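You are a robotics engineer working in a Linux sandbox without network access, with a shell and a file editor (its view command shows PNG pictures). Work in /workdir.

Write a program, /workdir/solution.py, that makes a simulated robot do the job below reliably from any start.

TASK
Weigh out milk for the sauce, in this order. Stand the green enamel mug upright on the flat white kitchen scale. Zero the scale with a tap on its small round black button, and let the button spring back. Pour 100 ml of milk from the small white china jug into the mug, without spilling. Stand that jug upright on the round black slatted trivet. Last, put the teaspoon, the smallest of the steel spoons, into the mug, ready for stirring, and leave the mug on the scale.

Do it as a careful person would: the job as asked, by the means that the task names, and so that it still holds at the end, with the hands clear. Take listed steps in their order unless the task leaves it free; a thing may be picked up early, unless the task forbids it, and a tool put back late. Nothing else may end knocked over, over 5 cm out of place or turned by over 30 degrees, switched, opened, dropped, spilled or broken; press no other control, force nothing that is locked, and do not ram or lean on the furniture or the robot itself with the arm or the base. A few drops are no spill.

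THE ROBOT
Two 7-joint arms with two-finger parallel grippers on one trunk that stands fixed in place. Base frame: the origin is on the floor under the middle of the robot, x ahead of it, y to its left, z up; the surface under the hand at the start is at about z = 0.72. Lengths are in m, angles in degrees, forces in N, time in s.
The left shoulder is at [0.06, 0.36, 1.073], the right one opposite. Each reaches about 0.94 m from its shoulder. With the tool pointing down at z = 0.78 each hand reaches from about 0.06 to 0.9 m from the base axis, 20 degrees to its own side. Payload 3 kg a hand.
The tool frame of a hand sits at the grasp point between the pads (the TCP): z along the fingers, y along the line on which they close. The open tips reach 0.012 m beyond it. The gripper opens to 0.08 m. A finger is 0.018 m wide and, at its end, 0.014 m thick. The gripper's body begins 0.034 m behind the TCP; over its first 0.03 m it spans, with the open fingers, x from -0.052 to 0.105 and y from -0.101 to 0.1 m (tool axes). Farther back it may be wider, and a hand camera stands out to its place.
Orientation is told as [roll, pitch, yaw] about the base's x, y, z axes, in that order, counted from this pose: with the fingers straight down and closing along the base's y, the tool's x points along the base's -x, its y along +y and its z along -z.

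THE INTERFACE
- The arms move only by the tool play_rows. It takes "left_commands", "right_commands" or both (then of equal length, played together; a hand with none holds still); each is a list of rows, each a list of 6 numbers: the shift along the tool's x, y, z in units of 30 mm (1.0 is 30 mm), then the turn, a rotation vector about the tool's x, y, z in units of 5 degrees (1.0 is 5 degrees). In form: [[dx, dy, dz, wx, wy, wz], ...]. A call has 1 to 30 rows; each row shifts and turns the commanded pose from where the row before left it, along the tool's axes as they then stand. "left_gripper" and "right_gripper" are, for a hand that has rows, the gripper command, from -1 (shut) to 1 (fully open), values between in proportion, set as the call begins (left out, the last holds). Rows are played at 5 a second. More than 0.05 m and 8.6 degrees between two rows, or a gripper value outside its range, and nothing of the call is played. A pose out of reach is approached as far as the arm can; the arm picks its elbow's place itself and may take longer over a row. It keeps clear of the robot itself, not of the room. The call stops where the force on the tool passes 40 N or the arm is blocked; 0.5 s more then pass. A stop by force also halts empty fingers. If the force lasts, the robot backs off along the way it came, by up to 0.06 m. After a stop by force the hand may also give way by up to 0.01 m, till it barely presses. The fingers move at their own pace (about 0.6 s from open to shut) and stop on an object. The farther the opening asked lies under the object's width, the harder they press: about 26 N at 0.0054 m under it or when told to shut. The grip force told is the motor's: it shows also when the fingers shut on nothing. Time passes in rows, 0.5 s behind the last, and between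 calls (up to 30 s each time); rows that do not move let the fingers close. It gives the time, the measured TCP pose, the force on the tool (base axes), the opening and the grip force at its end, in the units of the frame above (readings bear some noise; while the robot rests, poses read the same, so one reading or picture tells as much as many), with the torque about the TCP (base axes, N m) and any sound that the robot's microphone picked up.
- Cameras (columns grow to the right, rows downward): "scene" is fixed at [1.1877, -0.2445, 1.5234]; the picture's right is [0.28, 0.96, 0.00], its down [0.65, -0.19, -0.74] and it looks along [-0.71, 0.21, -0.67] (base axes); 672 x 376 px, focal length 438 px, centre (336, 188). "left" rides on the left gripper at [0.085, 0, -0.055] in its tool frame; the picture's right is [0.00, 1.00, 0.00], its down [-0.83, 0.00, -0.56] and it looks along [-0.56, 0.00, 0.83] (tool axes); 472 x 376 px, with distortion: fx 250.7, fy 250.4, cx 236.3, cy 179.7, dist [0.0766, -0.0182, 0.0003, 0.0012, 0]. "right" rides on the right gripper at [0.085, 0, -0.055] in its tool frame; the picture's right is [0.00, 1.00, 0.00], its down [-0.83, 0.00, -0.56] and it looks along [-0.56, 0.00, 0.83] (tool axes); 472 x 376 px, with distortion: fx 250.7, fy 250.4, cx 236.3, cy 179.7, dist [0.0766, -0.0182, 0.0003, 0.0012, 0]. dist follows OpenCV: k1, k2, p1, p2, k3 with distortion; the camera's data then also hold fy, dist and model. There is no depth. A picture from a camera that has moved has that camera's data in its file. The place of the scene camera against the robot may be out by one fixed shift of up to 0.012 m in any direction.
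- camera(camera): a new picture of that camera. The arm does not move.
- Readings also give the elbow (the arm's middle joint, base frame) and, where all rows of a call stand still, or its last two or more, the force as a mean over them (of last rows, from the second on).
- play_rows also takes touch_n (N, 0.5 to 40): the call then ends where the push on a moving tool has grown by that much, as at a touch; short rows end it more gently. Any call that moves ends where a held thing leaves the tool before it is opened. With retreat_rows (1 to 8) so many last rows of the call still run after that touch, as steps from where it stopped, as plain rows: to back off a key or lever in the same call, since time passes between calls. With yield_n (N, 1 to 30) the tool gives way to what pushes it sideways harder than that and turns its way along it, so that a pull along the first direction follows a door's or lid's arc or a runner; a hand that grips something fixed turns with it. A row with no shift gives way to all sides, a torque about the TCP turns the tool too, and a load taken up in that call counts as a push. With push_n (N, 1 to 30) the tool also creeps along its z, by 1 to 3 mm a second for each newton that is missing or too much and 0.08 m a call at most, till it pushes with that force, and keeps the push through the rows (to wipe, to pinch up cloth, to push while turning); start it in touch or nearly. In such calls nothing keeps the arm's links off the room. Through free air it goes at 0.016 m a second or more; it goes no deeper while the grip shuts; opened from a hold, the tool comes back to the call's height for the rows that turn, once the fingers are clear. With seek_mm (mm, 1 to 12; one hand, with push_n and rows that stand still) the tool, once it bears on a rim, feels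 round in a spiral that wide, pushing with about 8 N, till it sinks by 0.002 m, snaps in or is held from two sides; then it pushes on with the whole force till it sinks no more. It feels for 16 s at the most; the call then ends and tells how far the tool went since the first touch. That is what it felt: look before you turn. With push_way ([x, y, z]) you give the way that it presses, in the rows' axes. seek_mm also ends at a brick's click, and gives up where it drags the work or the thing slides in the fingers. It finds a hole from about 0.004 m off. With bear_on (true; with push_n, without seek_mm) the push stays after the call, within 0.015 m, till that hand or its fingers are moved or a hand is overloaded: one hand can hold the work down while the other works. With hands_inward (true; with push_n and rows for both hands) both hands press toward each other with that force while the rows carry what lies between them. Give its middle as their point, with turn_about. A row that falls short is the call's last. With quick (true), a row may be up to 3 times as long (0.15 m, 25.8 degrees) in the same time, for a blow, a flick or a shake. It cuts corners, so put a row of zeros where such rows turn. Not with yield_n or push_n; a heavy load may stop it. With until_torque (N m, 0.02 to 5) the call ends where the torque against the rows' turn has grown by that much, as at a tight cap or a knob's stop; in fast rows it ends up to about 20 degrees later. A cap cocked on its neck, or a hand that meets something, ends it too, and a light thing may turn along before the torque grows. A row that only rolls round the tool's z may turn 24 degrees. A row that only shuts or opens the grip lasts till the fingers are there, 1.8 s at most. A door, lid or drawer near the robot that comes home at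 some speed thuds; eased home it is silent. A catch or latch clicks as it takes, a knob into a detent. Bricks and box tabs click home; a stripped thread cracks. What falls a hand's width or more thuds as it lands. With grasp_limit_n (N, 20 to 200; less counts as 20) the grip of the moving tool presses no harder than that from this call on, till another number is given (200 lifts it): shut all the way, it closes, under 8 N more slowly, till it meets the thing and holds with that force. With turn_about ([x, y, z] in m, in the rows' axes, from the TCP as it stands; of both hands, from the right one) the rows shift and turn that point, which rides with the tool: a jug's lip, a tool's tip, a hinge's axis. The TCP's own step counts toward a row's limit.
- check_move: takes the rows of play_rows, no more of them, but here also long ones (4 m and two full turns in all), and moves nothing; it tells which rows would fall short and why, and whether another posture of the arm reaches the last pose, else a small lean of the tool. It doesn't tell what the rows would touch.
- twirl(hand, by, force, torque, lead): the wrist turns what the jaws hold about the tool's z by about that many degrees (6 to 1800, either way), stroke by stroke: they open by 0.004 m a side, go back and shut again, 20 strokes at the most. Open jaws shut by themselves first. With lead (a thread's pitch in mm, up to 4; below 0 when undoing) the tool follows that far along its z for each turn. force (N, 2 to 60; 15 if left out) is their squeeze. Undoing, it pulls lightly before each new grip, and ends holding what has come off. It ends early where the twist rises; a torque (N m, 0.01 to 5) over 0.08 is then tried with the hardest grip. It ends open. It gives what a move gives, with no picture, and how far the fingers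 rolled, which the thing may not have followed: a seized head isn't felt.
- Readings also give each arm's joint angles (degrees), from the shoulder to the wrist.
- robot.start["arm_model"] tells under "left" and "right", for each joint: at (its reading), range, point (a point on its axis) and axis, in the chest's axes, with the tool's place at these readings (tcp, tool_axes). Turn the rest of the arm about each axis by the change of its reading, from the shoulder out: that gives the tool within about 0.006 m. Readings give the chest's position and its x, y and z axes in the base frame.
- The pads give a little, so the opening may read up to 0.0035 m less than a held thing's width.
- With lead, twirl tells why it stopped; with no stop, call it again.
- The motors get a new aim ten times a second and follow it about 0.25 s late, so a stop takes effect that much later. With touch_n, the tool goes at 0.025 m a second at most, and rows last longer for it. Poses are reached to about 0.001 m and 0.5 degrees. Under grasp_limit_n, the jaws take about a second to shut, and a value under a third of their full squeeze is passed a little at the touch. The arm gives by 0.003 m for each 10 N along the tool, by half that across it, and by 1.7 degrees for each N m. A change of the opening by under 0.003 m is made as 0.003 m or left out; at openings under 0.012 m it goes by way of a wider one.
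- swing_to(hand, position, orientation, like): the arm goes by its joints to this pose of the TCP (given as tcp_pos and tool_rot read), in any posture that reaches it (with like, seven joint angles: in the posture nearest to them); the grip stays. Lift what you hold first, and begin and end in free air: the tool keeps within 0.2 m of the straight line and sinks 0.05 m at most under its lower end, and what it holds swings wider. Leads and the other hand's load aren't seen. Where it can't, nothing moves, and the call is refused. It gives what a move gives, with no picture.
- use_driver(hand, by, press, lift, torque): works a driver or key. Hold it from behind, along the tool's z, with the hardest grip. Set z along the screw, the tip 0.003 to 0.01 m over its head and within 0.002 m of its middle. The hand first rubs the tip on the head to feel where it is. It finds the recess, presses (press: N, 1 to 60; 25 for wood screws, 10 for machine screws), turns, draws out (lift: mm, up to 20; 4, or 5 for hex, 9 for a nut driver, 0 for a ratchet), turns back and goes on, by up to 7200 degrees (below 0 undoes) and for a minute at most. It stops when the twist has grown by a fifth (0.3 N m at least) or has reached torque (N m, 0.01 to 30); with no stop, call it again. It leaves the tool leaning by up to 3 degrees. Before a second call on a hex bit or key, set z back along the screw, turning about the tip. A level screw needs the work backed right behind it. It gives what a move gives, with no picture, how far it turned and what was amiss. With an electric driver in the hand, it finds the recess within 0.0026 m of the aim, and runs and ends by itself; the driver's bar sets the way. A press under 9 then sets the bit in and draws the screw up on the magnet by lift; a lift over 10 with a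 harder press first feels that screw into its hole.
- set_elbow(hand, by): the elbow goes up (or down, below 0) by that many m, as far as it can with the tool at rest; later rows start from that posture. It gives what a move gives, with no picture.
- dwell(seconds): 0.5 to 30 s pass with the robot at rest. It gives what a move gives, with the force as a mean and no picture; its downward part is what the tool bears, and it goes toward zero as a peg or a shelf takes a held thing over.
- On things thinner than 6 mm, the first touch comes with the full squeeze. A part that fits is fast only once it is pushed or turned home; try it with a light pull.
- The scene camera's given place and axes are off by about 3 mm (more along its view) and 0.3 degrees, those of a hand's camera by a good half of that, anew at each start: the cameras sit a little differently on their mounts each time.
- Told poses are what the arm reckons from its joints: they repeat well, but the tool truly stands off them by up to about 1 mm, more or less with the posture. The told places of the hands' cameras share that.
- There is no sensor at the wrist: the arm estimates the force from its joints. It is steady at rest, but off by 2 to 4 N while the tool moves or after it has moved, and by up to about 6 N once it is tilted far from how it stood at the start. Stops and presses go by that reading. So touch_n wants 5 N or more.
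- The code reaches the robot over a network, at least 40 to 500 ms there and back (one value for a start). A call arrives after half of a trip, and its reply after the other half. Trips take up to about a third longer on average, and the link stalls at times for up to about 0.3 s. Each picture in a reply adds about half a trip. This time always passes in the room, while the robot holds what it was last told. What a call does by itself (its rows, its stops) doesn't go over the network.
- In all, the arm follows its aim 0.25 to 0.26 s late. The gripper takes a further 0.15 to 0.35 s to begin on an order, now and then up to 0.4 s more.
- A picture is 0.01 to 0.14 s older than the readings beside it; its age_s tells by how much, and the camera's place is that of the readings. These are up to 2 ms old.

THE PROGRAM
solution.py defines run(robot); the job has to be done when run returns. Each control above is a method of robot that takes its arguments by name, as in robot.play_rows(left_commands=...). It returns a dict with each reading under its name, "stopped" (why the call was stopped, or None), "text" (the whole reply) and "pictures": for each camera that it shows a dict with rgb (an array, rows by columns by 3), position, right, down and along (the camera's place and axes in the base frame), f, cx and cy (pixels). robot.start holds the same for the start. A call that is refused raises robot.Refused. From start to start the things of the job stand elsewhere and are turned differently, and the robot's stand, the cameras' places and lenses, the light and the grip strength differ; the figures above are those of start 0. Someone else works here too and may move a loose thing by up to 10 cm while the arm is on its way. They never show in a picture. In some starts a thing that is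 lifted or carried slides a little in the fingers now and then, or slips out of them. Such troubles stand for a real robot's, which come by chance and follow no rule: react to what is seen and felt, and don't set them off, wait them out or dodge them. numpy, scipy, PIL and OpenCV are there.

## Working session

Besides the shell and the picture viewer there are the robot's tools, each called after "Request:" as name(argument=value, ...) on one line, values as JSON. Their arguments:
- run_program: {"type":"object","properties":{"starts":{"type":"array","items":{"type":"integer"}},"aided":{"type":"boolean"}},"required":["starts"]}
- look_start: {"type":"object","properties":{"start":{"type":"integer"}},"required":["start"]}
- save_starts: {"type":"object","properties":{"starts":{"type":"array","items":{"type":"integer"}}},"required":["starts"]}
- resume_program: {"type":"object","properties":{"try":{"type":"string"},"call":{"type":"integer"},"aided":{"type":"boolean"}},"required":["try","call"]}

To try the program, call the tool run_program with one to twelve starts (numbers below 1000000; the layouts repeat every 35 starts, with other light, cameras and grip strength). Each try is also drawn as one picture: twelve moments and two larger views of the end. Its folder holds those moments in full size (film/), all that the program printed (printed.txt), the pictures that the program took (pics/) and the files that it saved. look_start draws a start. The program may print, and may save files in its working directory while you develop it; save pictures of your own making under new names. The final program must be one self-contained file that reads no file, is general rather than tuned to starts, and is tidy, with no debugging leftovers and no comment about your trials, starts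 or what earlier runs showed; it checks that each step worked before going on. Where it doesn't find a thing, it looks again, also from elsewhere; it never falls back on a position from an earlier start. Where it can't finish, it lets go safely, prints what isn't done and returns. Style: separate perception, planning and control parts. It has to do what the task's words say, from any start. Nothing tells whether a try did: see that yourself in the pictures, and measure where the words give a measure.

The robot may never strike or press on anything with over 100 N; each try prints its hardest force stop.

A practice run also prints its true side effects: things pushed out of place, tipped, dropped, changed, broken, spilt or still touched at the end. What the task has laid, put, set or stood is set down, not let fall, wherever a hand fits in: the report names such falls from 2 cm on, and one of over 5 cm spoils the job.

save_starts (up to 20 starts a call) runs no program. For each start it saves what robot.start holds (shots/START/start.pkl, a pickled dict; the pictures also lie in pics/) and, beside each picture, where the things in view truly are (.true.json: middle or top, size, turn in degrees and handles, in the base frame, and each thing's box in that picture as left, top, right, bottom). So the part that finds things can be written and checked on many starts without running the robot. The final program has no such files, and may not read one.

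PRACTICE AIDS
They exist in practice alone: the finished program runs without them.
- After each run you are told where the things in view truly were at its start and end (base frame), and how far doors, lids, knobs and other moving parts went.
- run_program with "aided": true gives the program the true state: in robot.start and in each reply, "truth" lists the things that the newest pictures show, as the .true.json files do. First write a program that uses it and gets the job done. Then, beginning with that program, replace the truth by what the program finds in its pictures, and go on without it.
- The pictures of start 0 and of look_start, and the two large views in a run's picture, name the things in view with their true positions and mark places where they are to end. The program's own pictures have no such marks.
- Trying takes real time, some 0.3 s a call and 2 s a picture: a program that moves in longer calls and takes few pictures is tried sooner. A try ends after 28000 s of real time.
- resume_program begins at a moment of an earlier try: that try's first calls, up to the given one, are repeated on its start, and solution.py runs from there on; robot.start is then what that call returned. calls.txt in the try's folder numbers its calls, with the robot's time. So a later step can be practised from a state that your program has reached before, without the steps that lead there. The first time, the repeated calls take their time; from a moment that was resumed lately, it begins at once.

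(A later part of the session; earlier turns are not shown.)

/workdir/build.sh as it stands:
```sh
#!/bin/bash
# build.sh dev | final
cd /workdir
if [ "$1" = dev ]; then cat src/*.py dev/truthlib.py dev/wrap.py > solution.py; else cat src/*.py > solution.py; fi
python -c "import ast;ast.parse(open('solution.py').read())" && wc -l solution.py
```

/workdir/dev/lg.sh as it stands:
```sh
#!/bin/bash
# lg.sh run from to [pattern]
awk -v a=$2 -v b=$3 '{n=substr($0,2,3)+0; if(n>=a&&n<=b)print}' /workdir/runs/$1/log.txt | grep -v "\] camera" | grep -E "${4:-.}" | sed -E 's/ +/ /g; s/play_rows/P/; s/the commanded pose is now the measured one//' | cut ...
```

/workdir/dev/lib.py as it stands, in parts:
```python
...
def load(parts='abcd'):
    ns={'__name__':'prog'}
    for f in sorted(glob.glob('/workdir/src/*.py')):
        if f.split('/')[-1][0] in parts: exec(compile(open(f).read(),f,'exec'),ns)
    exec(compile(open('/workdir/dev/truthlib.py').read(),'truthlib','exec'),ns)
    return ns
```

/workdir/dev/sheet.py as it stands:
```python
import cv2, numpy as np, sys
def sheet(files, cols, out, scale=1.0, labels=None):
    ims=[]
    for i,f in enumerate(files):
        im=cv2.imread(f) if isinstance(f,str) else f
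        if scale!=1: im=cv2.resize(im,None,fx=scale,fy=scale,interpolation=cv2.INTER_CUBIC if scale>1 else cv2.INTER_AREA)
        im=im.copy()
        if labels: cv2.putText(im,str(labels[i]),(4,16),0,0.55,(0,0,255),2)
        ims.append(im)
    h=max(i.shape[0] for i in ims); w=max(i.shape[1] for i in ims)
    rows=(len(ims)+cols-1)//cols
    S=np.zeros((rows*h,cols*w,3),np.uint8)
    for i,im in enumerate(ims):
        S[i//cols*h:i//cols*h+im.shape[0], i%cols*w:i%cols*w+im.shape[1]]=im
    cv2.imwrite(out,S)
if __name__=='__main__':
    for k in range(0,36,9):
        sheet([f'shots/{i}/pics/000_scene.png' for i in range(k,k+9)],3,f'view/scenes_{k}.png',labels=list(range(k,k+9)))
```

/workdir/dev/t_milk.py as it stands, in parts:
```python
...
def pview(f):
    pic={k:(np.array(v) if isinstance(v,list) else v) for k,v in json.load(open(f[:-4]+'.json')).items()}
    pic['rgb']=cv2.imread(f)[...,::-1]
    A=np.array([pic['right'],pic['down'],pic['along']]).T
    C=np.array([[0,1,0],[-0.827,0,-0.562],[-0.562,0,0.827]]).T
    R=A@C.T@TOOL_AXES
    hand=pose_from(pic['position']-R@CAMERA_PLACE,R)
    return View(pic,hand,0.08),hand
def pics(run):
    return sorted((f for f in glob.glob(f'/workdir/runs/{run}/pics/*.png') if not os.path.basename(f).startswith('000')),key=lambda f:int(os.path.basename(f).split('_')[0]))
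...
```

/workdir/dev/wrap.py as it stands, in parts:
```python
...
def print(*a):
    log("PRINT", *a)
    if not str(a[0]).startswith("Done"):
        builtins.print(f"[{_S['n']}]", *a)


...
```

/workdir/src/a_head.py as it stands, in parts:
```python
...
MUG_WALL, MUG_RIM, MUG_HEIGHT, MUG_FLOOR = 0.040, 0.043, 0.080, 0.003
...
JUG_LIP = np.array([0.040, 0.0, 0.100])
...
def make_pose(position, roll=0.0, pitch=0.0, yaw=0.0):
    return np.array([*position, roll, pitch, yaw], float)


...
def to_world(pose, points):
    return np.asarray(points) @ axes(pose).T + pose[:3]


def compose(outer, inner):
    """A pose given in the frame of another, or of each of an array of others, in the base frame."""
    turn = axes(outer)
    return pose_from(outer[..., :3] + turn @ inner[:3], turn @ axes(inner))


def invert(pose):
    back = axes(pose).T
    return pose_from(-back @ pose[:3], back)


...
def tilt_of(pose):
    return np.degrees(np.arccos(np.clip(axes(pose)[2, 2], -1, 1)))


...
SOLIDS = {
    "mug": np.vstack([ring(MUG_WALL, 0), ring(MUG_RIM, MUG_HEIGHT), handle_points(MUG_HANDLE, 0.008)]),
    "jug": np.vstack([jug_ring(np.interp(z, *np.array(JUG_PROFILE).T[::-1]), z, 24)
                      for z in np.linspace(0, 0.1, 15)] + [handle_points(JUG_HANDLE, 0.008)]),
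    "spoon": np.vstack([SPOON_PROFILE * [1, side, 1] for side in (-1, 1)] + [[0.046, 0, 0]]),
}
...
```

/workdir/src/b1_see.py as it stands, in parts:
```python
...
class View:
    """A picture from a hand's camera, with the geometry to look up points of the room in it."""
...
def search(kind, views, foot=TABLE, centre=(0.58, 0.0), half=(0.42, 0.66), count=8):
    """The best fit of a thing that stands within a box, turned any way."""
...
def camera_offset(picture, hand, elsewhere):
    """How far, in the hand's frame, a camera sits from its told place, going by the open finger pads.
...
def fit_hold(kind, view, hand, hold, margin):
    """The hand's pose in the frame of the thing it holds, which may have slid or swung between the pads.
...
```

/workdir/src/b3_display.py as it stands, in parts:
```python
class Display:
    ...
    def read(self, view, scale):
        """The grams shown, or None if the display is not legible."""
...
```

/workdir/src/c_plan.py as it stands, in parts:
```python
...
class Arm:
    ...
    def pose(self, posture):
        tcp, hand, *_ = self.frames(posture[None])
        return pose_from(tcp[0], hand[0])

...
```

View /workdir/view/a.png

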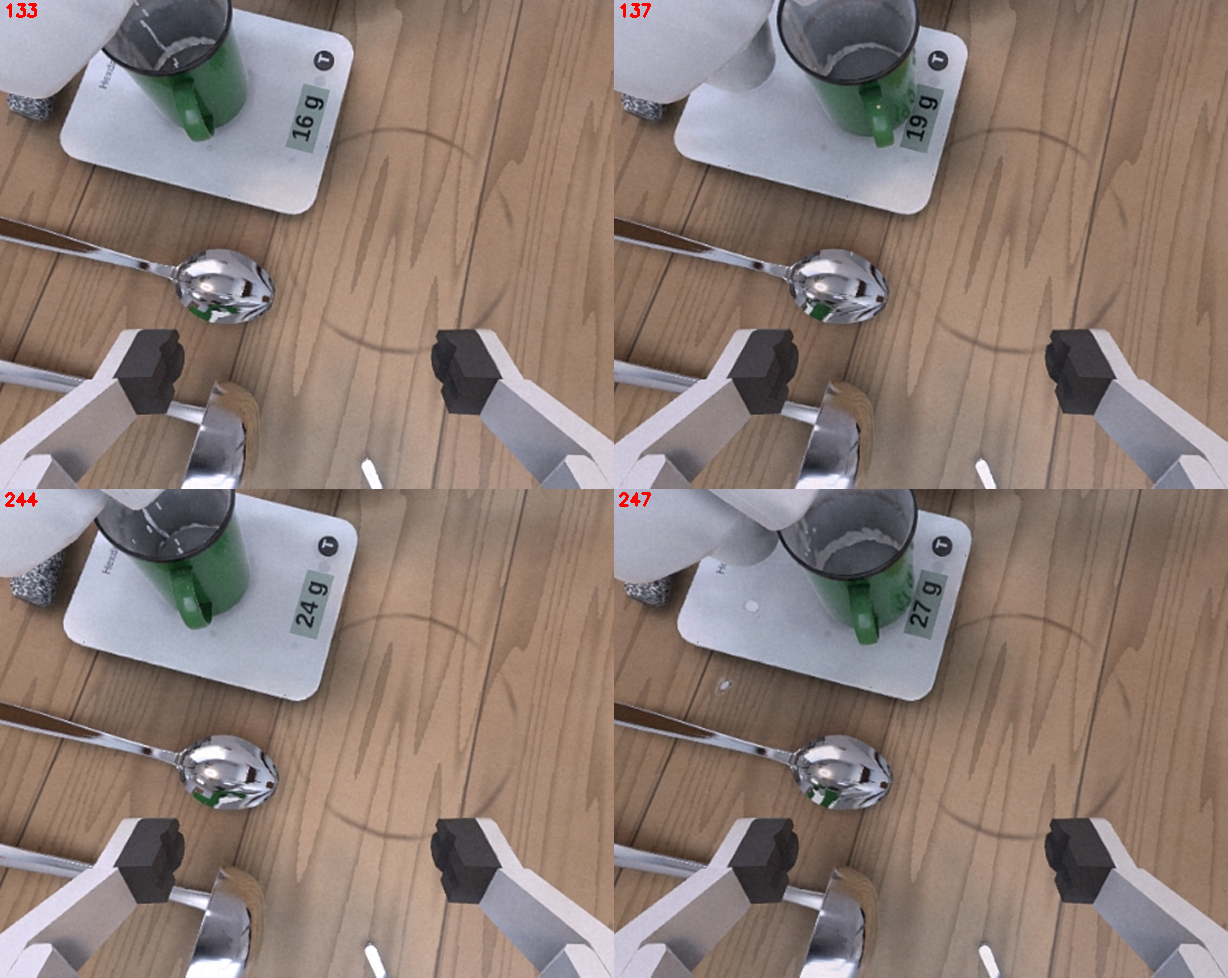

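```bash
cd /workdir/dev; cat > t_1002b.py <<'EOF'
from t_milk import *
run='031_start1002'; fs={int(os.path.basename(f).split('_')[0]):f for f in pics(run)}
print([k for k in fs if 238<k<256])
hold=make_pose((0,0,0.0865)); mug=make_pose((0.6377,0.0945,0.738),yaw=117)
for a,b in ((132,133),(136,137),(243,244),(246,247)):
    v,hand=pview(fs[a]); jug=compose(hand,invert(hold)); w,_=pview(fs[b])
    s=search('mug',[w],0.738,(0.63,0.095),(0.08,0.08),4)
    pts=to_world(jug,SOLIDS['jug']); m=s.pose
    r=np.hypot(*(pts[:,:2]-m[:2]).T); gap=np.hypot(np.maximum(0,r-MUG_RIM),np.maximum(0,pts[:,2]-0.818)).min()
    print(a,'tilt',round(jug[4],1),'lip',to_world(jug,JUG_LIP).round(4),'mug',m[:2].round(4),round(s.score,2),'gap mm',round(1000*gap,1))
sheet([fs[k] for k in (132,136,243,246)],2,'/workdir/view/a.png',labels=(132,136,243,246))
EOF
OMP_NUM_THREADS=1 python t_1002b.py
```

```text
[240, 241, 243, 244, 246, 247, 249, 252]
132 tilt 50.4 lip [0.6515 0.0986 0.8421] mug [0.633  0.0957] 0.48 gap mm 10.8
136 tilt 53.2 lip [0.6515 0.0984 0.8395] mug [0.5874 0.0888] 0.63 gap mm 30.6
243 tilt 51.7 lip [0.6499 0.095  0.8402] mug [0.634 0.097] 0.48 gap mm 8.2
246 tilt 54.9 lip [0.6503 0.0947 0.8367] mug [0.5904 0.0964] 0.54 gap mm 25.2
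```

View /workdir/view/a.png

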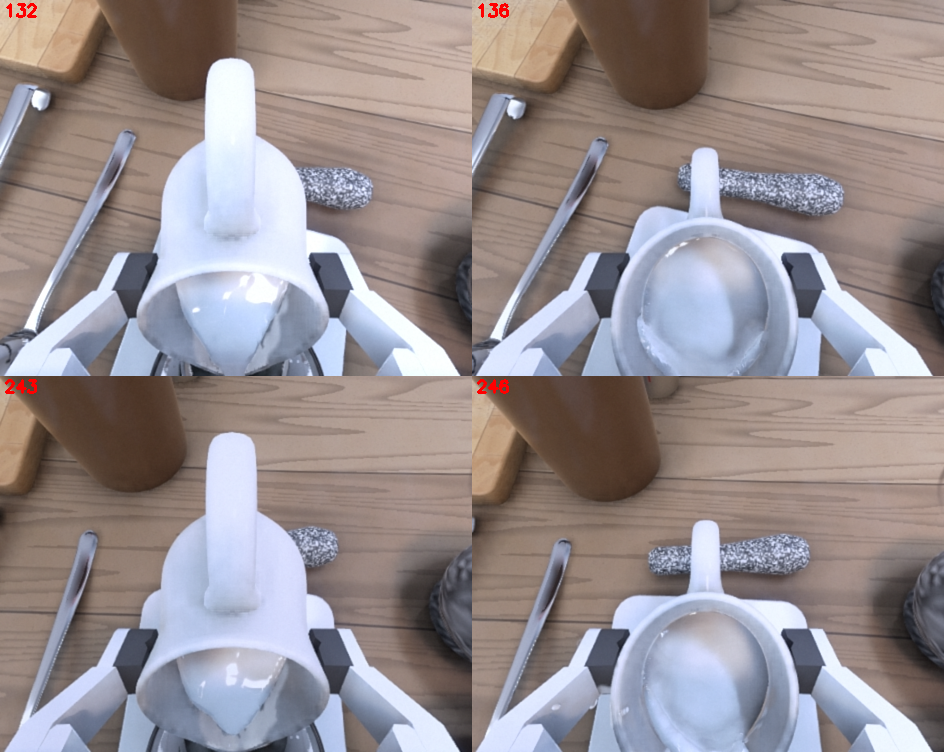

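```bash
cd /workdir; python - <<'EOF'
import glob,re,numpy as np
rows=[]
for f in sorted(glob.glob('runs/0[12]*/log.txt')+glob.glob('runs/030*/log.txt')):
    L=open(f).read().splitlines(); run=f.split('/')[1]
    g=[float(m[1]) for l in L for m in [re.search(r'w 0\.0(?:59|60|61|62)\d* g ([\d.]+)',l)] if m]
    H=[]
    for l in L:
        m=re.search(r'\[ *(\d+) .*HOLD jug ([-\d.]+) \[(.*?)\] err \[(.*?)\] \[(.*?)\] tilt (\d+)',l)
        if m: H.append((int(m[1]),float(m[2]),np.array(m[3].split(),float),np.array(m[4].split(),float),np.array(m[5].split(),float),int(m[6])))
    P=[h for h in H if h[5]>15]
    if not P: continue
    swing=[h[2][4]-h[4][1] for h in P]
    first=next((int(m[1]) for l,l2 in zip(L,L[2:]) for m in [re.search(r'HOLD jug .* tilt (\d+)',l)] if m and int(m[1])>20 and re.search(r'READ [1-9]\d*',l2)),None)
    print(run,'grip',np.median(g) if g else None,'flow from',first,'max tilt',max(h[5] for h in P),'creep',round(swing[-1]-swing[0],1),'range',round(np.ptp(swing),1),'min score',min(h[1] for h in P),[l.split('PRINT')[1] for l in L if 'PRINT' in l and ('jug' in l and 'Trying' in l)])
EOF
```

```text
011_start13 grip 44.9 flow from 46 max tilt 65 creep -0.9 range 1.2 min score 0.66 []
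011_start24 grip 37.9 flow from 31 max tilt 33 creep -0.1 range 0.8 min score 0.69 []
011_start9 grip 21.1 flow from 46 max tilt 65 creep -0.3 range 0.7 min score 0.56 []
012_start0 grip 25.9 flow from None max tilt 65 creep -0.8 range 1.0 min score 0.48 []
012_start13 grip 44.9 flow from None max tilt 65 creep -0.1 range 0.5 min score 0.72 []
012_start24 grip 37.9 flow from None max tilt 65 creep 0.0 range 1.0 min score 0.65 []
012_start9 grip 20.9 flow from None max tilt 65 creep -0.3 range 0.6 min score 0.64 [' Trying again: the mug is not under the jug.']
013_start37 grip 29.0 flow from None max tilt 67 creep 0.1 range 0.5 min score 0.62 [' Trying again: the jug slipped out.']
013_start40 grip 27.0 flow from None max tilt 65 creep 2.0 range 2.5 min score 0.67 []
013_start52 grip 26.0 flow from None max tilt 65 creep -0.3 range 0.5 min score 0.54 []
013_start55 grip 30.1 flow from None max tilt 65 creep -0.1 range 0.6 min score 0.48 []
013_start58 grip 35.0 flow from None max tilt 65 creep 0.4 range 1.2 min score 0.7 []
013_start60 grip 37.0 flow from None max tilt 66 creep -0.3 range 1.0 min score 0.76 []
013_start62 grip 43.0 flow from None max tilt 66 creep -0.9 range 1.2 min score 0.64 [' Trying again: the jug slipped out.']
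013_start68 grip 34.0 flow from None max tilt 65 creep 0.2 range 0.8 min score 0.68 []
014_start37 grip 29.0 flow from None max tilt 65 creep -0.3 range 0.9 min score 0.56 [' Trying again: the mug is not under the jug.']
014_start38 grip 36.9 flow from None max tilt 65 creep -0.1 range 1.0 min score 0.55 []
014_start40 grip 27.1 flow from None max tilt 65 creep -0.6 range 0.8 min score 0.72 []
014_start41 grip 29.0 flow from None max tilt 65 creep -0.1 range 1.1 min score 0.72 []
014_start43 grip 31.9 flow from None max tilt 65 creep -0.2 range 1.1 min score 0.73 []
014_start50 grip 35.1 flow from None max tilt 65 creep -0.2 range 1.0 min score 0.64 []
014_start52 grip 25.95 flow from None max tilt 65 creep -0.1 range 0.9 min score 0.67 []
014_start55 grip 29.9 flow from None max tilt 65 creep 0.3 range 4.2 min score 0.54 []
014_start58 grip 35.0 flow from None max tilt 65 creep 1.5 range 2.0 min score 0.74 []
014_start60 grip 37.0 flow from None max tilt 65 creep -0.5 range 1.0 min score 0.73 [' Trying again: the jug is not in view.']
014_start62 grip 43.0 flow from None max tilt 65 creep -0.2 range 1.0 min score 0.7 []
014_start68 grip 34.1 flow from None max tilt 65 creep -0.2 range 0.8 min score 0.56 []
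017_start70 grip 30.1 flow from None max tilt 65 creep -1.1 range 1.1 min score 0.55 []
017_start71 grip 22.0 flow from None max tilt 65 creep -0.2 range 0.9 min score 0.71 []
017_start74 grip 45.0 flow from None max tilt 65 creep 0.0 range 0.6 min score 0.57 []
017_start77 grip 34.0 flow from None max tilt 65 creep 0.0 range 0.9 min score 0.55 [' Trying again: the jug slipped out.']
017_start79 grip 28.1 flow from None max tilt 65 creep -0.2 range 1.1 min score 0.6 []
017_start80 grip 26.0 flow from None max tilt 65 creep -0.2 range 0.4 min score 0.54 []
017_start81 grip 24.9 flow from None max tilt 65 creep -0.1 range 0.6 min score 0.5 []
017_start82 grip 27.0 flow from None max tilt 65 creep -1.0 range 1.0 min score 0.6 []
017_start83 grip 36.0 flow from None max tilt 65 creep -0.5 range 0.9 min score 0.69 []
017_start84 grip 26.1 flow from None max tilt 65 creep -0.2 range 0.5 min score 0.73 []
017_start86 grip 42.9 flow from None max tilt 65 creep 2.0 range 2.4 min score 0.64 []
017_start88 grip 24.9 flow from None max tilt 65 creep -0.4 range 0.7 min score 0.58 []
024_start100 grip 31.8 flow from None max tilt 65 creep -0.1 range 0.9 min score 0.67 []
024_start101 grip 21.1 flow from None max tilt 65 creep -0.3 range 0.9 min score 0.67 []
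024_start102 grip 33.0 flow from None max tilt 66 creep -0.2 range 0.8 min score 0.71 []
024_start104 grip 29.85 flow from None max tilt 65 creep 0.7 range 1.9 min score 0.76 []
024_start88 grip 25.0 flow from None max tilt 65 creep 0.0 range 1.0 min score 0.52 []
024_start89 grip 36.05 flow from None max tilt 65 creep 0.1 range 1.0 min score 0.54 [' Trying again: the jug is not where it was.']
024_start91 grip 35.0 flow from None max tilt 65 creep -0.3 range 0.9 min score 0.73 []
024_start92 grip 25.0 flow from None max tilt 65 creep -0.1 range 0.8 min score 0.69 []
024_start94 grip 20.0 flow from None max tilt 65 creep -1.2 range 1.7 min score 0.69 [' Trying again: the jug has to be taken anew.']
024_start96 grip 32.9 flow from None max tilt 65 creep -0.2 range 0.5 min score 0.52 []
024_start98 grip 32.95 flow from None max tilt 65 creep 0.0 range 0.9 min score 0.73 []
024_start99 grip 21.05 flow from None max tilt 65 creep -0.2 range 0.9 min score 0.66 []
026_start105 grip 30.0 flow from None max tilt 65 creep -1.1 range 1.1 min score 0.52 []
026_start106 grip 36.0 flow from None max tilt 65 creep -5.2 range 5.4 min score 0.57 []
026_start107 grip 30.0 flow from None max tilt 65 creep -0.4 range 1.0 min score 0.55 [' Trying again: the jug has to be taken anew.']
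026_start110 grip 33.95 flow from None max tilt 65 creep 2.3 range 3.8 min score 0.7 []
026_start111 grip 43.8 flow from None max tilt 65 creep -0.2 range 1.1 min score 0.66 []
026_start113 grip 37.0 flow from None max tilt 65 creep -0.1 range 0.4 min score 0.65 []
026_start120 grip 27.0 flow from None max tilt 66 creep -0.1 range 0.6 min score 0.55 []
026_start122 grip 30.9 flow from None max tilt 65 creep -0.3 range 0.4 min score 0.69 [' Trying again: the jug has to be taken anew.']
026_start125 grip 35.9 flow from None max tilt 65 creep -0.4 range 0.5 min score 0.54 []
026_start128 grip 43.0 flow from None max tilt 66 creep -0.2 range 0.9 min score 0.72 []
026_start130 grip 20.9 flow from None max tilt 65 creep -1.0 range 1.3 min score 0.69 []
027_start108 grip 44.8 flow from None max tilt 65 creep 0.0 range 0.9 min score 0.63 [' Trying again: the jug is not where it was.']
027_start120 grip 27.15 flow from None max tilt 96 creep 0.0 range 0.0 min score 0.16 [' Trying again: the jug slipped out.']
027_start125 grip 36.1 flow from None max tilt 65 creep 0.0 range 0.6 min score 0.55 []
027_start130 grip 21.0 flow from None max tilt 65 creep -0.4 range 1.1 min score 0.69 []
027_start141 grip 40.0 flow from None max tilt 65 creep -0.5 range 1.2 min score 0.69 []
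027_start142 grip 22.0 flow from None max tilt 65 creep -0.2 range 0.7 min score 0.57 []
027_start144 grip 26.0 flow from None max tilt 65 creep -0.3 range 0.7 min score 0.74 []
027_start146 grip 44.9 flow from None max tilt 65 creep -0.1 range 0.9 min score 0.68 []
027_start149 grip 30.9 flow from None max tilt 65 creep 13.9 range 17.1 min score 0.44 [' Trying again: the mug is not under the jug.']
027_start152 grip 24.0 flow from None max tilt 65 creep -0.3 range 0.9 min score 0.63 []
027_start154 grip 35.95 flow from None max tilt 66 creep -0.1 range 0.6 min score 0.76 []
027_start156 grip 43.0 flow from None max tilt 65 creep -0.4 range 0.7 min score 0.65 []
029_start120 grip 27.0 flow from None max tilt 65 creep 0.1 range 1.0 min score 0.55 []
029_start160 grip 30.1 flow from None max tilt 65 creep -0.1 range 1.1 min score 0.65 [' Trying again: the jug slipped out.']
029_start161 grip 28.0 flow from None max tilt 65 creep -0.4 range 0.7 min score 0.74 []
029_start162 grip 34.9 flow from None max tilt 65 creep 1.5 range 2.2 min score 0.68 []
029_start163 grip 21.0 flow from None max tilt 65 creep -0.3 range 1.2 min score 0.73 []
029_start164 grip 23.95 flow from None max tilt 65 creep -0.3 range 0.6 min score 0.73 []
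029_start165 grip 20.0 flow from None max tilt 65 creep -0.8 range 1.5 min score 0.51 []
029_start166 grip 44.0 flow from None max tilt 66 creep 0.1 range 0.9 min score 0.55 []
029_start167 grip 29.0 flow from None max tilt 66 creep -0.1 range 0.9 min score 0.66 [' Trying again: the jug slipped out.']
029_start168 grip 28.0 flow from None max tilt 65 creep -0.4 range 0.5 min score 0.72 []
029_start169 grip 35.0 flow from None max tilt 65 creep -1.2 range 1.2 min score 0.57 []
029_start170 grip 44.0 flow from None max tilt 65 creep -0.4 range 0.6 min score 0.73 []
030_start167 grip 29.0 flow from None max tilt 65 creep -0.1 range 0.9 min score 0.65 []
030_start171 grip 28.0 flow from None max tilt 66 creep -0.3 range 1.0 min score 0.71 []
030_start172 grip 30.0 flow from None max tilt 65 creep -0.1 range 0.9 min score 0.56 []
030_start173 grip 28.0 flow from None max tilt 65 creep 0.0 range 1.1 min score 0.54 []
030_start174 grip 36.0 flow from None max tilt 66 creep -0.1 range 0.5 min score 0.67 []
030_start175 grip 26.9 flow from None max tilt 65 creep -0.2 range 1.0 min score 0.53 []
030_start176 grip 32.95 flow from None max tilt 65 creep -0.3 range 0.6 min score 0.63 []
030_start177 grip 31.0 flow from None max tilt 65 creep 0.1 range 0.8 min score 0.51 []
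030_start178 grip 39.9 flow from None max tilt 65 creep -0.2 range 1.2 min score 0.62 [' Trying again: the jug slipped out.']
030_start179 grip 40.0 flow from None max tilt 65 creep -0.3 range 0.7 min score 0.72 []
030_start180 grip 37.0 flow from None max tilt 66 creep 2.1 range 3.0 min score 0.67 []
030_start181 grip 37.8 flow from None max tilt 65 creep -0.4 range 1.2 min score 0.75 []
```

```bash
cd /workdir; ./build.sh dev
```

```text
2155 solution.py
```

```bash
cd /workdir; for r in 027_start149 014_start37 012_start9; do echo == $r; n=$(grep -n "not under the jug" runs/$r/log.txt | head -1 | sed 's/^[0-9]*:\[ *\([0-9]*\).*/\1/'); W=210 dev/lg.sh $r $((n-13)) $((n+10)) "HOLD|INPLACE|READ|PRINT|STOP|SEE" | cut -c1-200; done; echo == 106; W=200 dev/lg.sh 026_start106 70 175 "HOLD" | cut -c1-150 | awk 'NR%2==0'
```

```text
== 027_start149
[115 232.7] HOLD jug 0.83 [ 0.0009 -0. 0.0858 -0. 1.6159 0. ] err [-1.4 -1. -0.2] [-0.2 -0.9 -0.1] tilt 59
[116 232.7] INPLACE mug True [0.52 0.28 0.35] err [-3.2 0.3 0. ] [ 0. 0. -7.] tilt 0
[116 232.7] READ 60
[118 235.3] HOLD jug 0.87 [ 0.0009 -0. 0.0858 -0. 1.6159 0. ] err [-1.8 -1.2 -0.5] [ 0.7 -1.8 -0.2] tilt 63
[119 235.3] INPLACE mug True [0.45 0.32 0.3 ] err [-3.2 0.3 0. ] [ 0. 0. -7.] tilt 0
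[119 235.3] READ 76
[121 237.7] HOLD jug 0.88 [ 0.0009 -0. 0.0858 -0. 1.6159 0. ] err [-1.5 -0.1 0. ] [-0. -1. 0.2] tilt 64
[122 237.7] INPLACE mug False [0.33 0.39 0.27] err [-3.2 0.3 0. ] [ 0. 0. -7.] tilt 0
[124 241.7] HOLD jug 0.68 [ 0.0009 -0. 0.0858 -0. 1.6159 0. ] err [-2. -1.4 0.6] [ 0.1 -1.7 -0. ] tilt 24
[126 245.2] HOLD jug 0.61 [ 0.0009 -0. 0.0858 -0. 1.6159 0. ] err [-1.1 -1.6 2. ] [ 0.2 -1.8 0.3] tilt 2
[128 251.7] PRINT Trying again: the mug is not under the jug.
[130 258.3] HOLD jug 0.94 [ 0.0009 -0. 0.0858 -0. 1.6159 0. ] err [ 1.3 -0.4 -0.1] [0. 1. 0.1] tilt 1
[132 260.1] HOLD jug 0.94 [ 0.0009 -0. 0.0858 -0. 1.6159 0. ] err [ 1.2 -0.4 0.1] [0. 1. 0.2] tilt 1
[134 265.5] P right 16 {'touch_n': 6} -> [0.4587, -0.1607, 0.8074, 0.0, 1.6, -179.8] w 0.061 g 30.7 F [-0.7, 0.8, -3.3] q [-40, 33, 57, 143, -61, 32, -110] STOP stopped in row 12 (right hand): the for
[137 270.5] SEE jug 0.9 [ 0.4609 -0.1602 0.72 0. -0. -179.5711] err [ 1.4 -0.2 0. ] [0. 0. 0.4] tilt 0
== 014_start37
[ 83 184.5] SEE jug 0.9 [ 0.4212 -0.119 0.72 0. -0. 119.9224] err [-0. 0.8 0. ] [ 0. 0. -0.1] tilt 0
[ 86 189.2] HOLD jug 0.82 [ 0. -0. 0.0865 0. 0. 0. ] err [ 0.5 -0.5 0.1] [ 0. 0.3 -0.2] tilt 0
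[ 88 191.2] HOLD jug 0.95 [ 0. -0. 0.0865 -0. 0. 0. ] err [ 0.3 -0.2 0. ] [ 0. 0.2 -0.2] tilt 0
[ 91 202.8] HOLD jug 0.4 [ 0.0064 -0. 0.0989 -0. -4.9708 0. ] err [20.5 5.1 6.4] [ 0.2 11. 5. ] tilt 6
[ 94 210.2] INPLACE mug False [0.15 0.56 0.48] err [-65.3 0.8 0. ] [ 0. 0. -11.7] tilt 0
[ 96 216.3] PRINT Trying again: the mug is not under the jug.
[ 99 226.2] HOLD jug 0.3 [ 0. -0. 0.0865 -0. 0. 0. ] err [ 3. 2.3 18.1] [-0.2 4. 5.1] tilt 4
[101 227.6] HOLD jug 0.3 [ 0. -0. 0.0865 -0. 0. 0. ] err [ 4.2 1.5 17.6] [0.3 5. 5.1] tilt 5
[102 229.5] P left 5 {'touch_n': 8} -> [0.4196, -0.1202, 0.827, 0.3, 0.1, 165.1] w 0.0616 g 29.0 F [1.0, 0.0, -2.8] q [4, 45, 51, 113, -49, 46, -111] STOP stopped in row 4 (left hand): the force on th
[103 231.0] P left 21 {'touch_n': 6} -> [0.4196, -0.1205, 0.8269, 0.2, 0.1, 165.1] w 0.0616 g 29.3 F [1.4, 1.4, -0.5] q [5, 45, 51, 113, -49, 46, -111] STOP stopped in row 5 (left hand): the force on 
[106 235.8] SEE jug 0.89 [ 0.4161 -0.1266 0.72 0. -0. 159.9168] err [-0.5 0.4 0. ] [ 0. 0. -0.1] tilt 0
== 012_start9
[120 244.6] HOLD jug 0.82 [-0. -0. 0.0865 0. -0. 0. ] err [-2.5 -0.7 -1.1] [ 0.8 -0.2 -0.3] tilt 64
[121 244.6] INPLACE mug True 0.42 err [-0.4 2.2 0. ] [ 0. 0. -0.7] tilt 0
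[121 244.6] READ 86
[123 247.4] HOLD jug 0.8 [-0. -0. 0.0865 -0. -0. 0. ] err [-2.2 0.2 -0.9] [ 0.3 -0.2 0.3] tilt 65
[124 247.4] INPLACE mug True 0.4 err [-0.4 2.2 0. ] [ 0. 0. -0.7] tilt 0
[124 247.4] READ 95
[126 250.5] HOLD jug 0.79 [-0. -0. 0.0865 -0. -0. 0. ] err [-2. -0.6 -0.7] [ 0.5 0. -0.5] tilt 65
[127 250.5] INPLACE mug False 0.4 err [-0.4 2.2 0. ] [ 0. 0. -0.7] tilt 0
[129 256.5] HOLD jug 0.78 [-0. -0. 0.0865 -0. -0. 0. ] err [-0.6 -0.1 0.5] [-0.1 0.4 -0.1] tilt 22
[131 260.3] HOLD jug 0.59 [-0. -0. 0.0865 -0. -0. 0. ] err [-1.9 0.7 1.4] [-0.1 -0.1 0.1] tilt 0
[133 267.3] PRINT Trying again: the mug is not under the jug.
[135 268.7] HOLD jug 0.57 [-0. -0. 0.0865 -0. -0. 0. ] err [-1.2 0.4 1.6] [0. 0. 0.1] tilt 0
[137 273.0] HOLD jug 0.84 [-0. -0. 0.0865 -0. -0. 0. ] err [-1.2 -0.9 1.5] [ 0. 0.3 -0. ] tilt 0
[139 277.4] HOLD jug 0.9 [-0. -0. 0.0865 -0. -0. 0. ] err [-0.7 -1.4 1.3] [0.1 0. 0.1] tilt 0
[141 282.1] HOLD jug 0.93 [-0. -0. 0.0865 -0. -0. 0. ] err [-1.4 -0.2 1.8] [0.1 0. 0.1] tilt 0
[143 287.8] P right 16 {'touch_n': 6} -> [0.4607, -0.1605, 0.8074, 0.0, -0.1, -134.9] w 0.061 g 21.5 F [0.2, 0.7, -3.3] q [-43, 36, 61, 142, -62, 36, -156] STOP stopped in row 11 (right hand): the for
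== 106
[ 85 209.8] HOLD jug 0.95 [-0. -0. 0.0865 0. 0. 0. ] err [ 0.1 -0.2 -0.2] [ 0.2 -0.2 -0.4] tilt 0
[ 93 232.0] HOLD jug 0.71 [-0. -0. 0.0865 -0. 0. 0. ] err [0.5 0.2 0.6] [ 0.2 -0.1 -0.8] tilt 22
[ 99 237.9] HOLD jug 0.71 [-0. -0. 0.0865 0. 0. 0. ] err [ 0.1 -0.1 0.9] [ 0.1 -0.3 -1. ] tilt 28
[105 243.9] HOLD jug 0.72 [-0.001 -0. 0.0799 -0. -1.7881 0. ] err [-1.3 -1.5 6.3] [ 0.2 1.9 -1. ] tilt 32
[111 249.7] HOLD jug 0.71 [-0.001 -0. 0.0799 -0. -1.7881 0. ] err [-1.7 -1.2 5.8] [ 0.2 1.9 -0.7] tilt 38
[117 255.4] HOLD jug 0.78 [-0.001 -0. 0.0799 -0. -1.7881 0. ] err [-2.9 -2.2 5.8] [ 0.1 1.8 -0.8] tilt 44
[123 261.0] HOLD jug 0.77 [-0.001 -0. 0.0799 -0. -1.7881 0. ] err [-3.5 -1.2 5.8] [-0.2 2.1 -1.1] tilt 50
[129 266.7] HOLD jug 0.74 [-0.001 -0. 0.0799 -0. -1.7881 0. ] err [-4. -1.8 5.4] [ 0.2 1.8 -0.7] tilt 56
[135 272.4] HOLD jug 0.7 [-0.001 -0. 0.0799 -0. -1.7881 0. ] err [-4.3 -1.5 5.3] [ 0.2 1.9 -0.7] tilt 62
[141 277.8] HOLD jug 0.72 [-0.001 -0. 0.0799 -0. -1.7881 0. ] err [-4.4 -2.3 4.7] [ 0.3 1.8 -1.6] tilt 65
[147 283.4] HOLD jug 0.8 [-0.001 -0. 0.0799 -0. -1.7881 0. ] err [-3.7 -1.7 5.4] [-0.3 2.4 -1.2] tilt 55
[153 293.2] HOLD jug 0.52 [-0.0026 -0. 0.0863 -0. -0.4871 0. ] err [-1.4 0.2 0.7] [ 0.1 0.2 -0.9] tilt 2
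[160 312.1] HOLD jug 0.75 [-0.0026 -0. 0.0863 -0. -0.4871 0. ] err [-1. -0.5 -0.3] [0.2 1.2 0. ] tilt 1
```

Request:
run_program(starts=[1002], aided=true)

```text
start 1002: the program ran to its end; ended at 480 s after 261 calls; force stops 0; side effects: none; picture: runs/032_start1002/film.png
truly, at the start (base frame, m): enamel mug middle [0.304, 0.15, 0.76], turned 22.0 degrees; kitchen scale pan top [0.643, 0.095, 0.738], turned -90.0 degrees; kitchen scale tare button middle [0.539, 0.04, 0.739], slid to -0.0 (shut 0.0, open 0.002); milk jug middle [0.323, -0.026, 0.77], turned 129.0 degrees; trivet top [0.366, -0.469, 0.738], turned 174.0 degrees; teaspoon middle [0.385, 0.398, 0.727], turned 130.0 degrees; ladle middle [0.66, 0.35, 0.764], turned 180.0 degrees; mortar middle [0.725, -0.125, 0.765], turned 180.0 degrees; serving spoon middle [0.66, 0.25, 0.731], turned 180.0 degrees; groundnut bowl middle [0.575, -0.1, 0.754], turned 180.0 degrees; salt dish middle [0.685, -0.27, 0.743], turned 180.0 degrees; kitchen scale middle [0.625, 0.095, 0.729], turned -90.0 degrees; pestle middle [0.775, 0.08, 0.739], turned -85.0 degrees
truly, at the end (base frame, m): enamel mug middle [0.63, 0.108, 0.778], turned 119.0 degrees; kitchen scale pan top [0.643, 0.095, 0.738], turned -90.0 degrees; kitchen scale tare button middle [0.539, 0.04, 0.739], slid to -0.0 (shut 0.0, open 0.002); milk jug middle [0.354, -0.482, 0.788], turned -120.0 degrees; trivet top [0.366, -0.469, 0.738], turned 174.0 degrees; teaspoon middle [0.624, 0.087, 0.795], turned 43.0 degrees; trivet middle [0.366, -0.469, 0.729], turned 174.0 degrees
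truly, parts that move: kitchen scale tare button slides from 0 (shut) to 2 (open) mm: -0 at the start, -0 to -0 on the way, -0 at the end; dial turns from 0 (shut) to 355 (open) degrees: 0 at the start, 0 to 0 on the way, 0 at the end; front left ring knob turns from 0 (shut) to 160 (open) degrees: 0 at the start, 0 to 0 on the way, 0 at the end; back left ring knob turns from 0 (shut) to 160 (open) degrees: 0 at the start, 0 to 0 on the way, 0 at the end
[79] Trying again: the jug slipped out.
[225] Trying again: the spoon slipped out.
left: [] milk 102 t 480.0 calls 261 cpu 114
```

```bash
cd /workdir; W=200 dev/lg.sh 032_start1002 66 165 "HOLD|STOP|PRINT" | cut -c1-190 | awk 'NR<8 || NR%3==0'; grep -o "w 0.06[0-9]* g [0-9.]*" runs/032_start1002/log.txt | sed -n '1p;10p;30p'
```

```text
[ 74 165.7] HOLD jug 0.97 [ 0. 0. 0.0865 0. 0. -0. ] err [0.1 0.1 0.3] [ 0.2 0.2 -0.7] tilt 0
[ 75 168.5] P right 7 {} -> [0.3355, -0.04, 0.8408, 0.3, 0.2, -50.7] w 0.0 g 15.8 F [1.0, 0.0, 0.5] q [43, 7, 6, 152, -2, 21, 101] STOP stopped in row 7 (right hand): the held thing left the
[ 77 170.1] HOLD jug 0.9 [-0.0012 -0.0059 0.1203 0.8752 0.6276 -7.8063] err [-0.1 -0.4 0.4] [-0.6 -0.3 -0.9] tilt 0
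[ 79 175.5] PRINT Trying again: the jug slipped out.
[ 99 211.5] HOLD jug 0.92 [-0.0017 -0. 0.0862 -0. -0.1237 0. ] err [ 0.7 -0.2 -0.1] [ 0.1 0.2 -0.2] tilt 0
[101 213.8] HOLD jug 0.98 [-0.0017 -0. 0.0862 -0. -0.1237 0. ] err [ 0.9 -0.5 -0.2] [ 0. 0.1 -0.2] tilt 0
[104 224.2] HOLD jug 0.66 [-0.0017 -0. 0.0862 -0. -0.1237 -0. ] err [-0.4 0.1 -1.3] [-0.2 1.2 -0.3] tilt 1
[112 236.7] HOLD jug 0.73 [-0.0017 -0. 0.0862 -0. -0.1237 -0. ] err [-1.8 -1.1 -1.1] [ 0.1 -0.2 0. ] tilt 25
[121 242.7] HOLD jug 0.72 [-0.0017 -0. 0.0862 -0. -0.1237 0. ] err [-1.7 -0.6 -1. ] [ 0.2 -0.3 0. ] tilt 34
[130 248.7] HOLD jug 0.79 [-0.0017 -0. 0.0862 0. -0.1237 0. ] err [-0.8 -0.5 -0.5] [ 0.2 0.1 -0.9] tilt 43
[139 254.5] HOLD jug 0.88 [-0.0017 -0. 0.0862 -0. -0.1237 0. ] err [-0.9 -1.5 -1.1] [ 0.4 0.1 -0.7] tilt 52
[148 260.5] HOLD jug 0.86 [-0.0017 -0. 0.0862 -0. -0.1237 0. ] err [-1. -1.4 -1.7] [ 0.2 -0.2 -0.9] tilt 61
[157 266.0] HOLD jug 0.88 [-0.0017 -0. 0.0862 -0. -0.1237 0. ] err [-0.8 -1. -1. ] [ 0.4 0. -0.6] tilt 66
w 0.0611 g 20.6
w 0.0608 g 20.1
w 0.0608 g 19.7
```

```bash
cd /workdir; python - <<'EOF'
import sys; sys.path.insert(0,'dev')
from sheet import sheet
import glob,os
fs={int(os.path.basename(f).split('_')[0]):f for f in glob.glob('runs/031_start1002/pics/*_right.png')}
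ks=sorted(k for k in fs if 88<k<157); print(ks)
n=[ks[0],104,126,129,132,136,139,141,146,150,249,252]
sheet([fs[k] for k in n],4,'view/a.png',labels=n,scale=0.75)
EOF
sed -n '118,140p' runs/031_start1002/calls.txt | tr '\n' ';'
```

```text
[89, 92, 94, 98, 104, 107, 110, 113, 117, 120, 123, 126, 129, 132, 136, 139, 141, 146, 148, 150, 156]
118 213.5 s play_rows;119 213.5 s camera;120 216.4 s play_rows;121 218.8 s swing_to;122 224.4 s play_rows;123 224.5 s camera;124 226.6 s play_rows;125 226.7 s camera;126 228.1 s play_rows;127 228.2 s camera;128 230.0 s play_rows;129 232.8 s play_rows;130 234.7 s play_rows;131 237.6 s play_rows;132 237.7 s camera;133 240.0 s play_rows;134 243.3 s swing_to;135 246.2 s swing_to;136 247.4 s play_rows;137 247.4 s camera;138 254.7 s play_rows;139 258.1 s swing_to;140 259.9 s play_rows;
```

View /workdir/view/a.png

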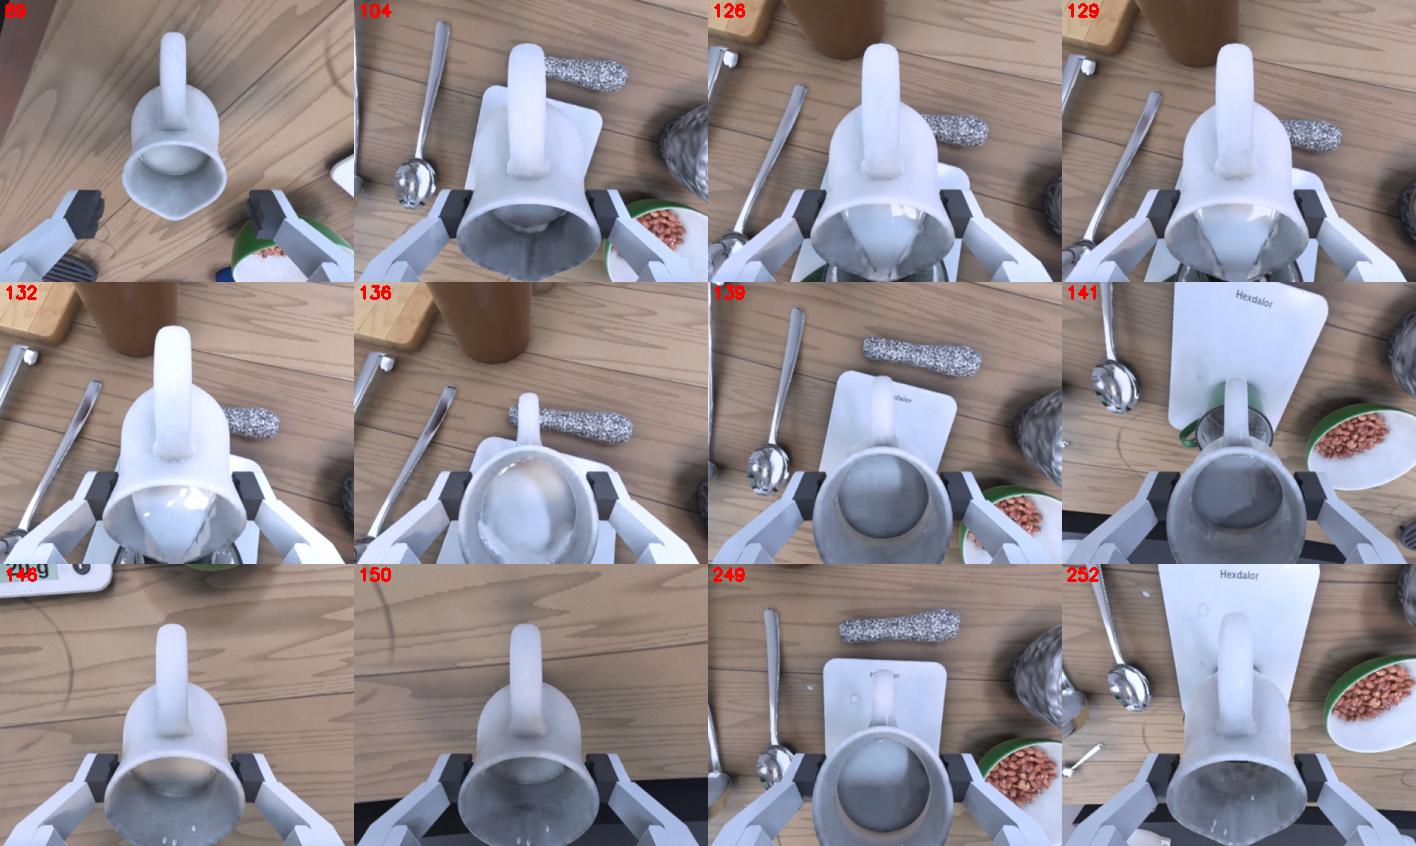

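```bash
cd /workdir/dev; cat > t_1002c.py <<'EOF'
from t_milk import *
for run,side in (('031_start1002','right'),('032_start1002','right')):
    fs={int(os.path.basename(f).split('_')[0]):f for f in pics(run) if side in f}
    first=f'/workdir/runs/{run}/pics/000_{side}.png'; v0,h0=pview(first)
    pic={k:(np.array(v) if isinstance(v,list) else v) for k,v in json.load(open(first[:-4]+'.json')).items()}; pic['rgb']=cv2.imread(first)[...,::-1]
    off=camera_offset(pic,h0,dict(rgb=cv2.imread(fs[min(fs)])[...,::-1])); print(run,off)
    for k,f in fs.items():
        if k<70 or k>345: continue
        _,hand=pview(f)
        pic={a:(np.array(v) if isinstance(v,list) else v) for a,v in json.load(open(f[:-4]+'.json')).items()}; pic['rgb']=cv2.imread(f)[...,::-1]
        if not (hand[2]<0.8125 and tilt_of(hand)<3 or 44<tilt_of(hand)<54 and k%2==0): continue
        v=View(pic,hand,0.061,off); s=fit_hold('jug',v,hand,make_pose((0,0,0.0865)),0)
        print(k,hand.round(4),round(s.score,2),s.pose.round(4))
EOF
OMP_NUM_THREADS=1 python t_1002c.py; cd ..; python - <<'EOF'
import glob,re,numpy as np
Z=[]
for f in glob.glob('runs/0[23]*/log.txt'):
    for l in open(f):
        m=re.search(r"_gripper': -1.0\} -> \[[-\d.]+, [-\d.]+, ([\d.]+).* w 0\.06",l)
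        if m and float(m[1])<0.815: Z.append(float(m[1])-0.72)
print(len(Z),np.percentile(Z,[0,5,25,50,75,95,100]))
EOF
```

```text
031_start1002 [-0.002   0.0012  0.0005]
92 [  0.3339  -0.0394   0.8064  -0.086   -0.0747 -50.7909] 0.96 [-0.0013 -0.      0.0875  0.     -0.3778 -0.    ]
126 [   0.6883    0.1078    0.8668    0.3033   44.1164 -165.4825] 0.64 [-0.0005 -0.      0.0843  0.     -0.5795  0.    ]
132 [   0.6863    0.1074    0.8644    0.2337   50.3992 -165.6159] 0.67 [ 0.      0.      0.0869 -0.      1.0882 -0.    ]
136 [   0.6852    0.107     0.8635    0.2586   53.2466 -165.673 ] 0.27 [ 0.0045 -0.      0.1015  0.8516 -6.3039  6.0859]
202 [  0.3391  -0.0399   0.8061   0.0229  -0.2113 175.2124] 0.81 [-0.0011  0.      0.0876 -0.     -0.6067 -0.    ]
240 [   0.6869    0.0964    0.8649    0.5314   48.8575 -177.2821] 0.6 [ 0.      0.      0.0865 -0.      0.      0.    ]
313 [  0.3398  -0.0398   0.8062   0.2178   0.2384 175.0154] 0.83 [-0.002  -0.      0.0872 -0.     -0.2639 -0.    ]
032_start1002 [-0.002   0.0012  0.0005]
92 [  0.3349  -0.0391   0.806    0.2407   0.2257 -50.7533] 0.95 [-0.0006 -0.      0.0868  0.     -0.072  -0.    ]
121 [  0.3393  -0.0372   0.8056   0.0573   0.1018 -42.2735] 0.92 [-0.0017  0.      0.0864  0.     -0.287  -0.    ]
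158 [   0.6887    0.1076    0.8662    0.1885   45.6323 -165.8423] 0.65 [-0.0011  0.      0.0831 -0.     -0.6474 -0.    ]
96 [0.0858 0.0859 0.0864 0.0866 0.0868 0.0872 0.0875]
```

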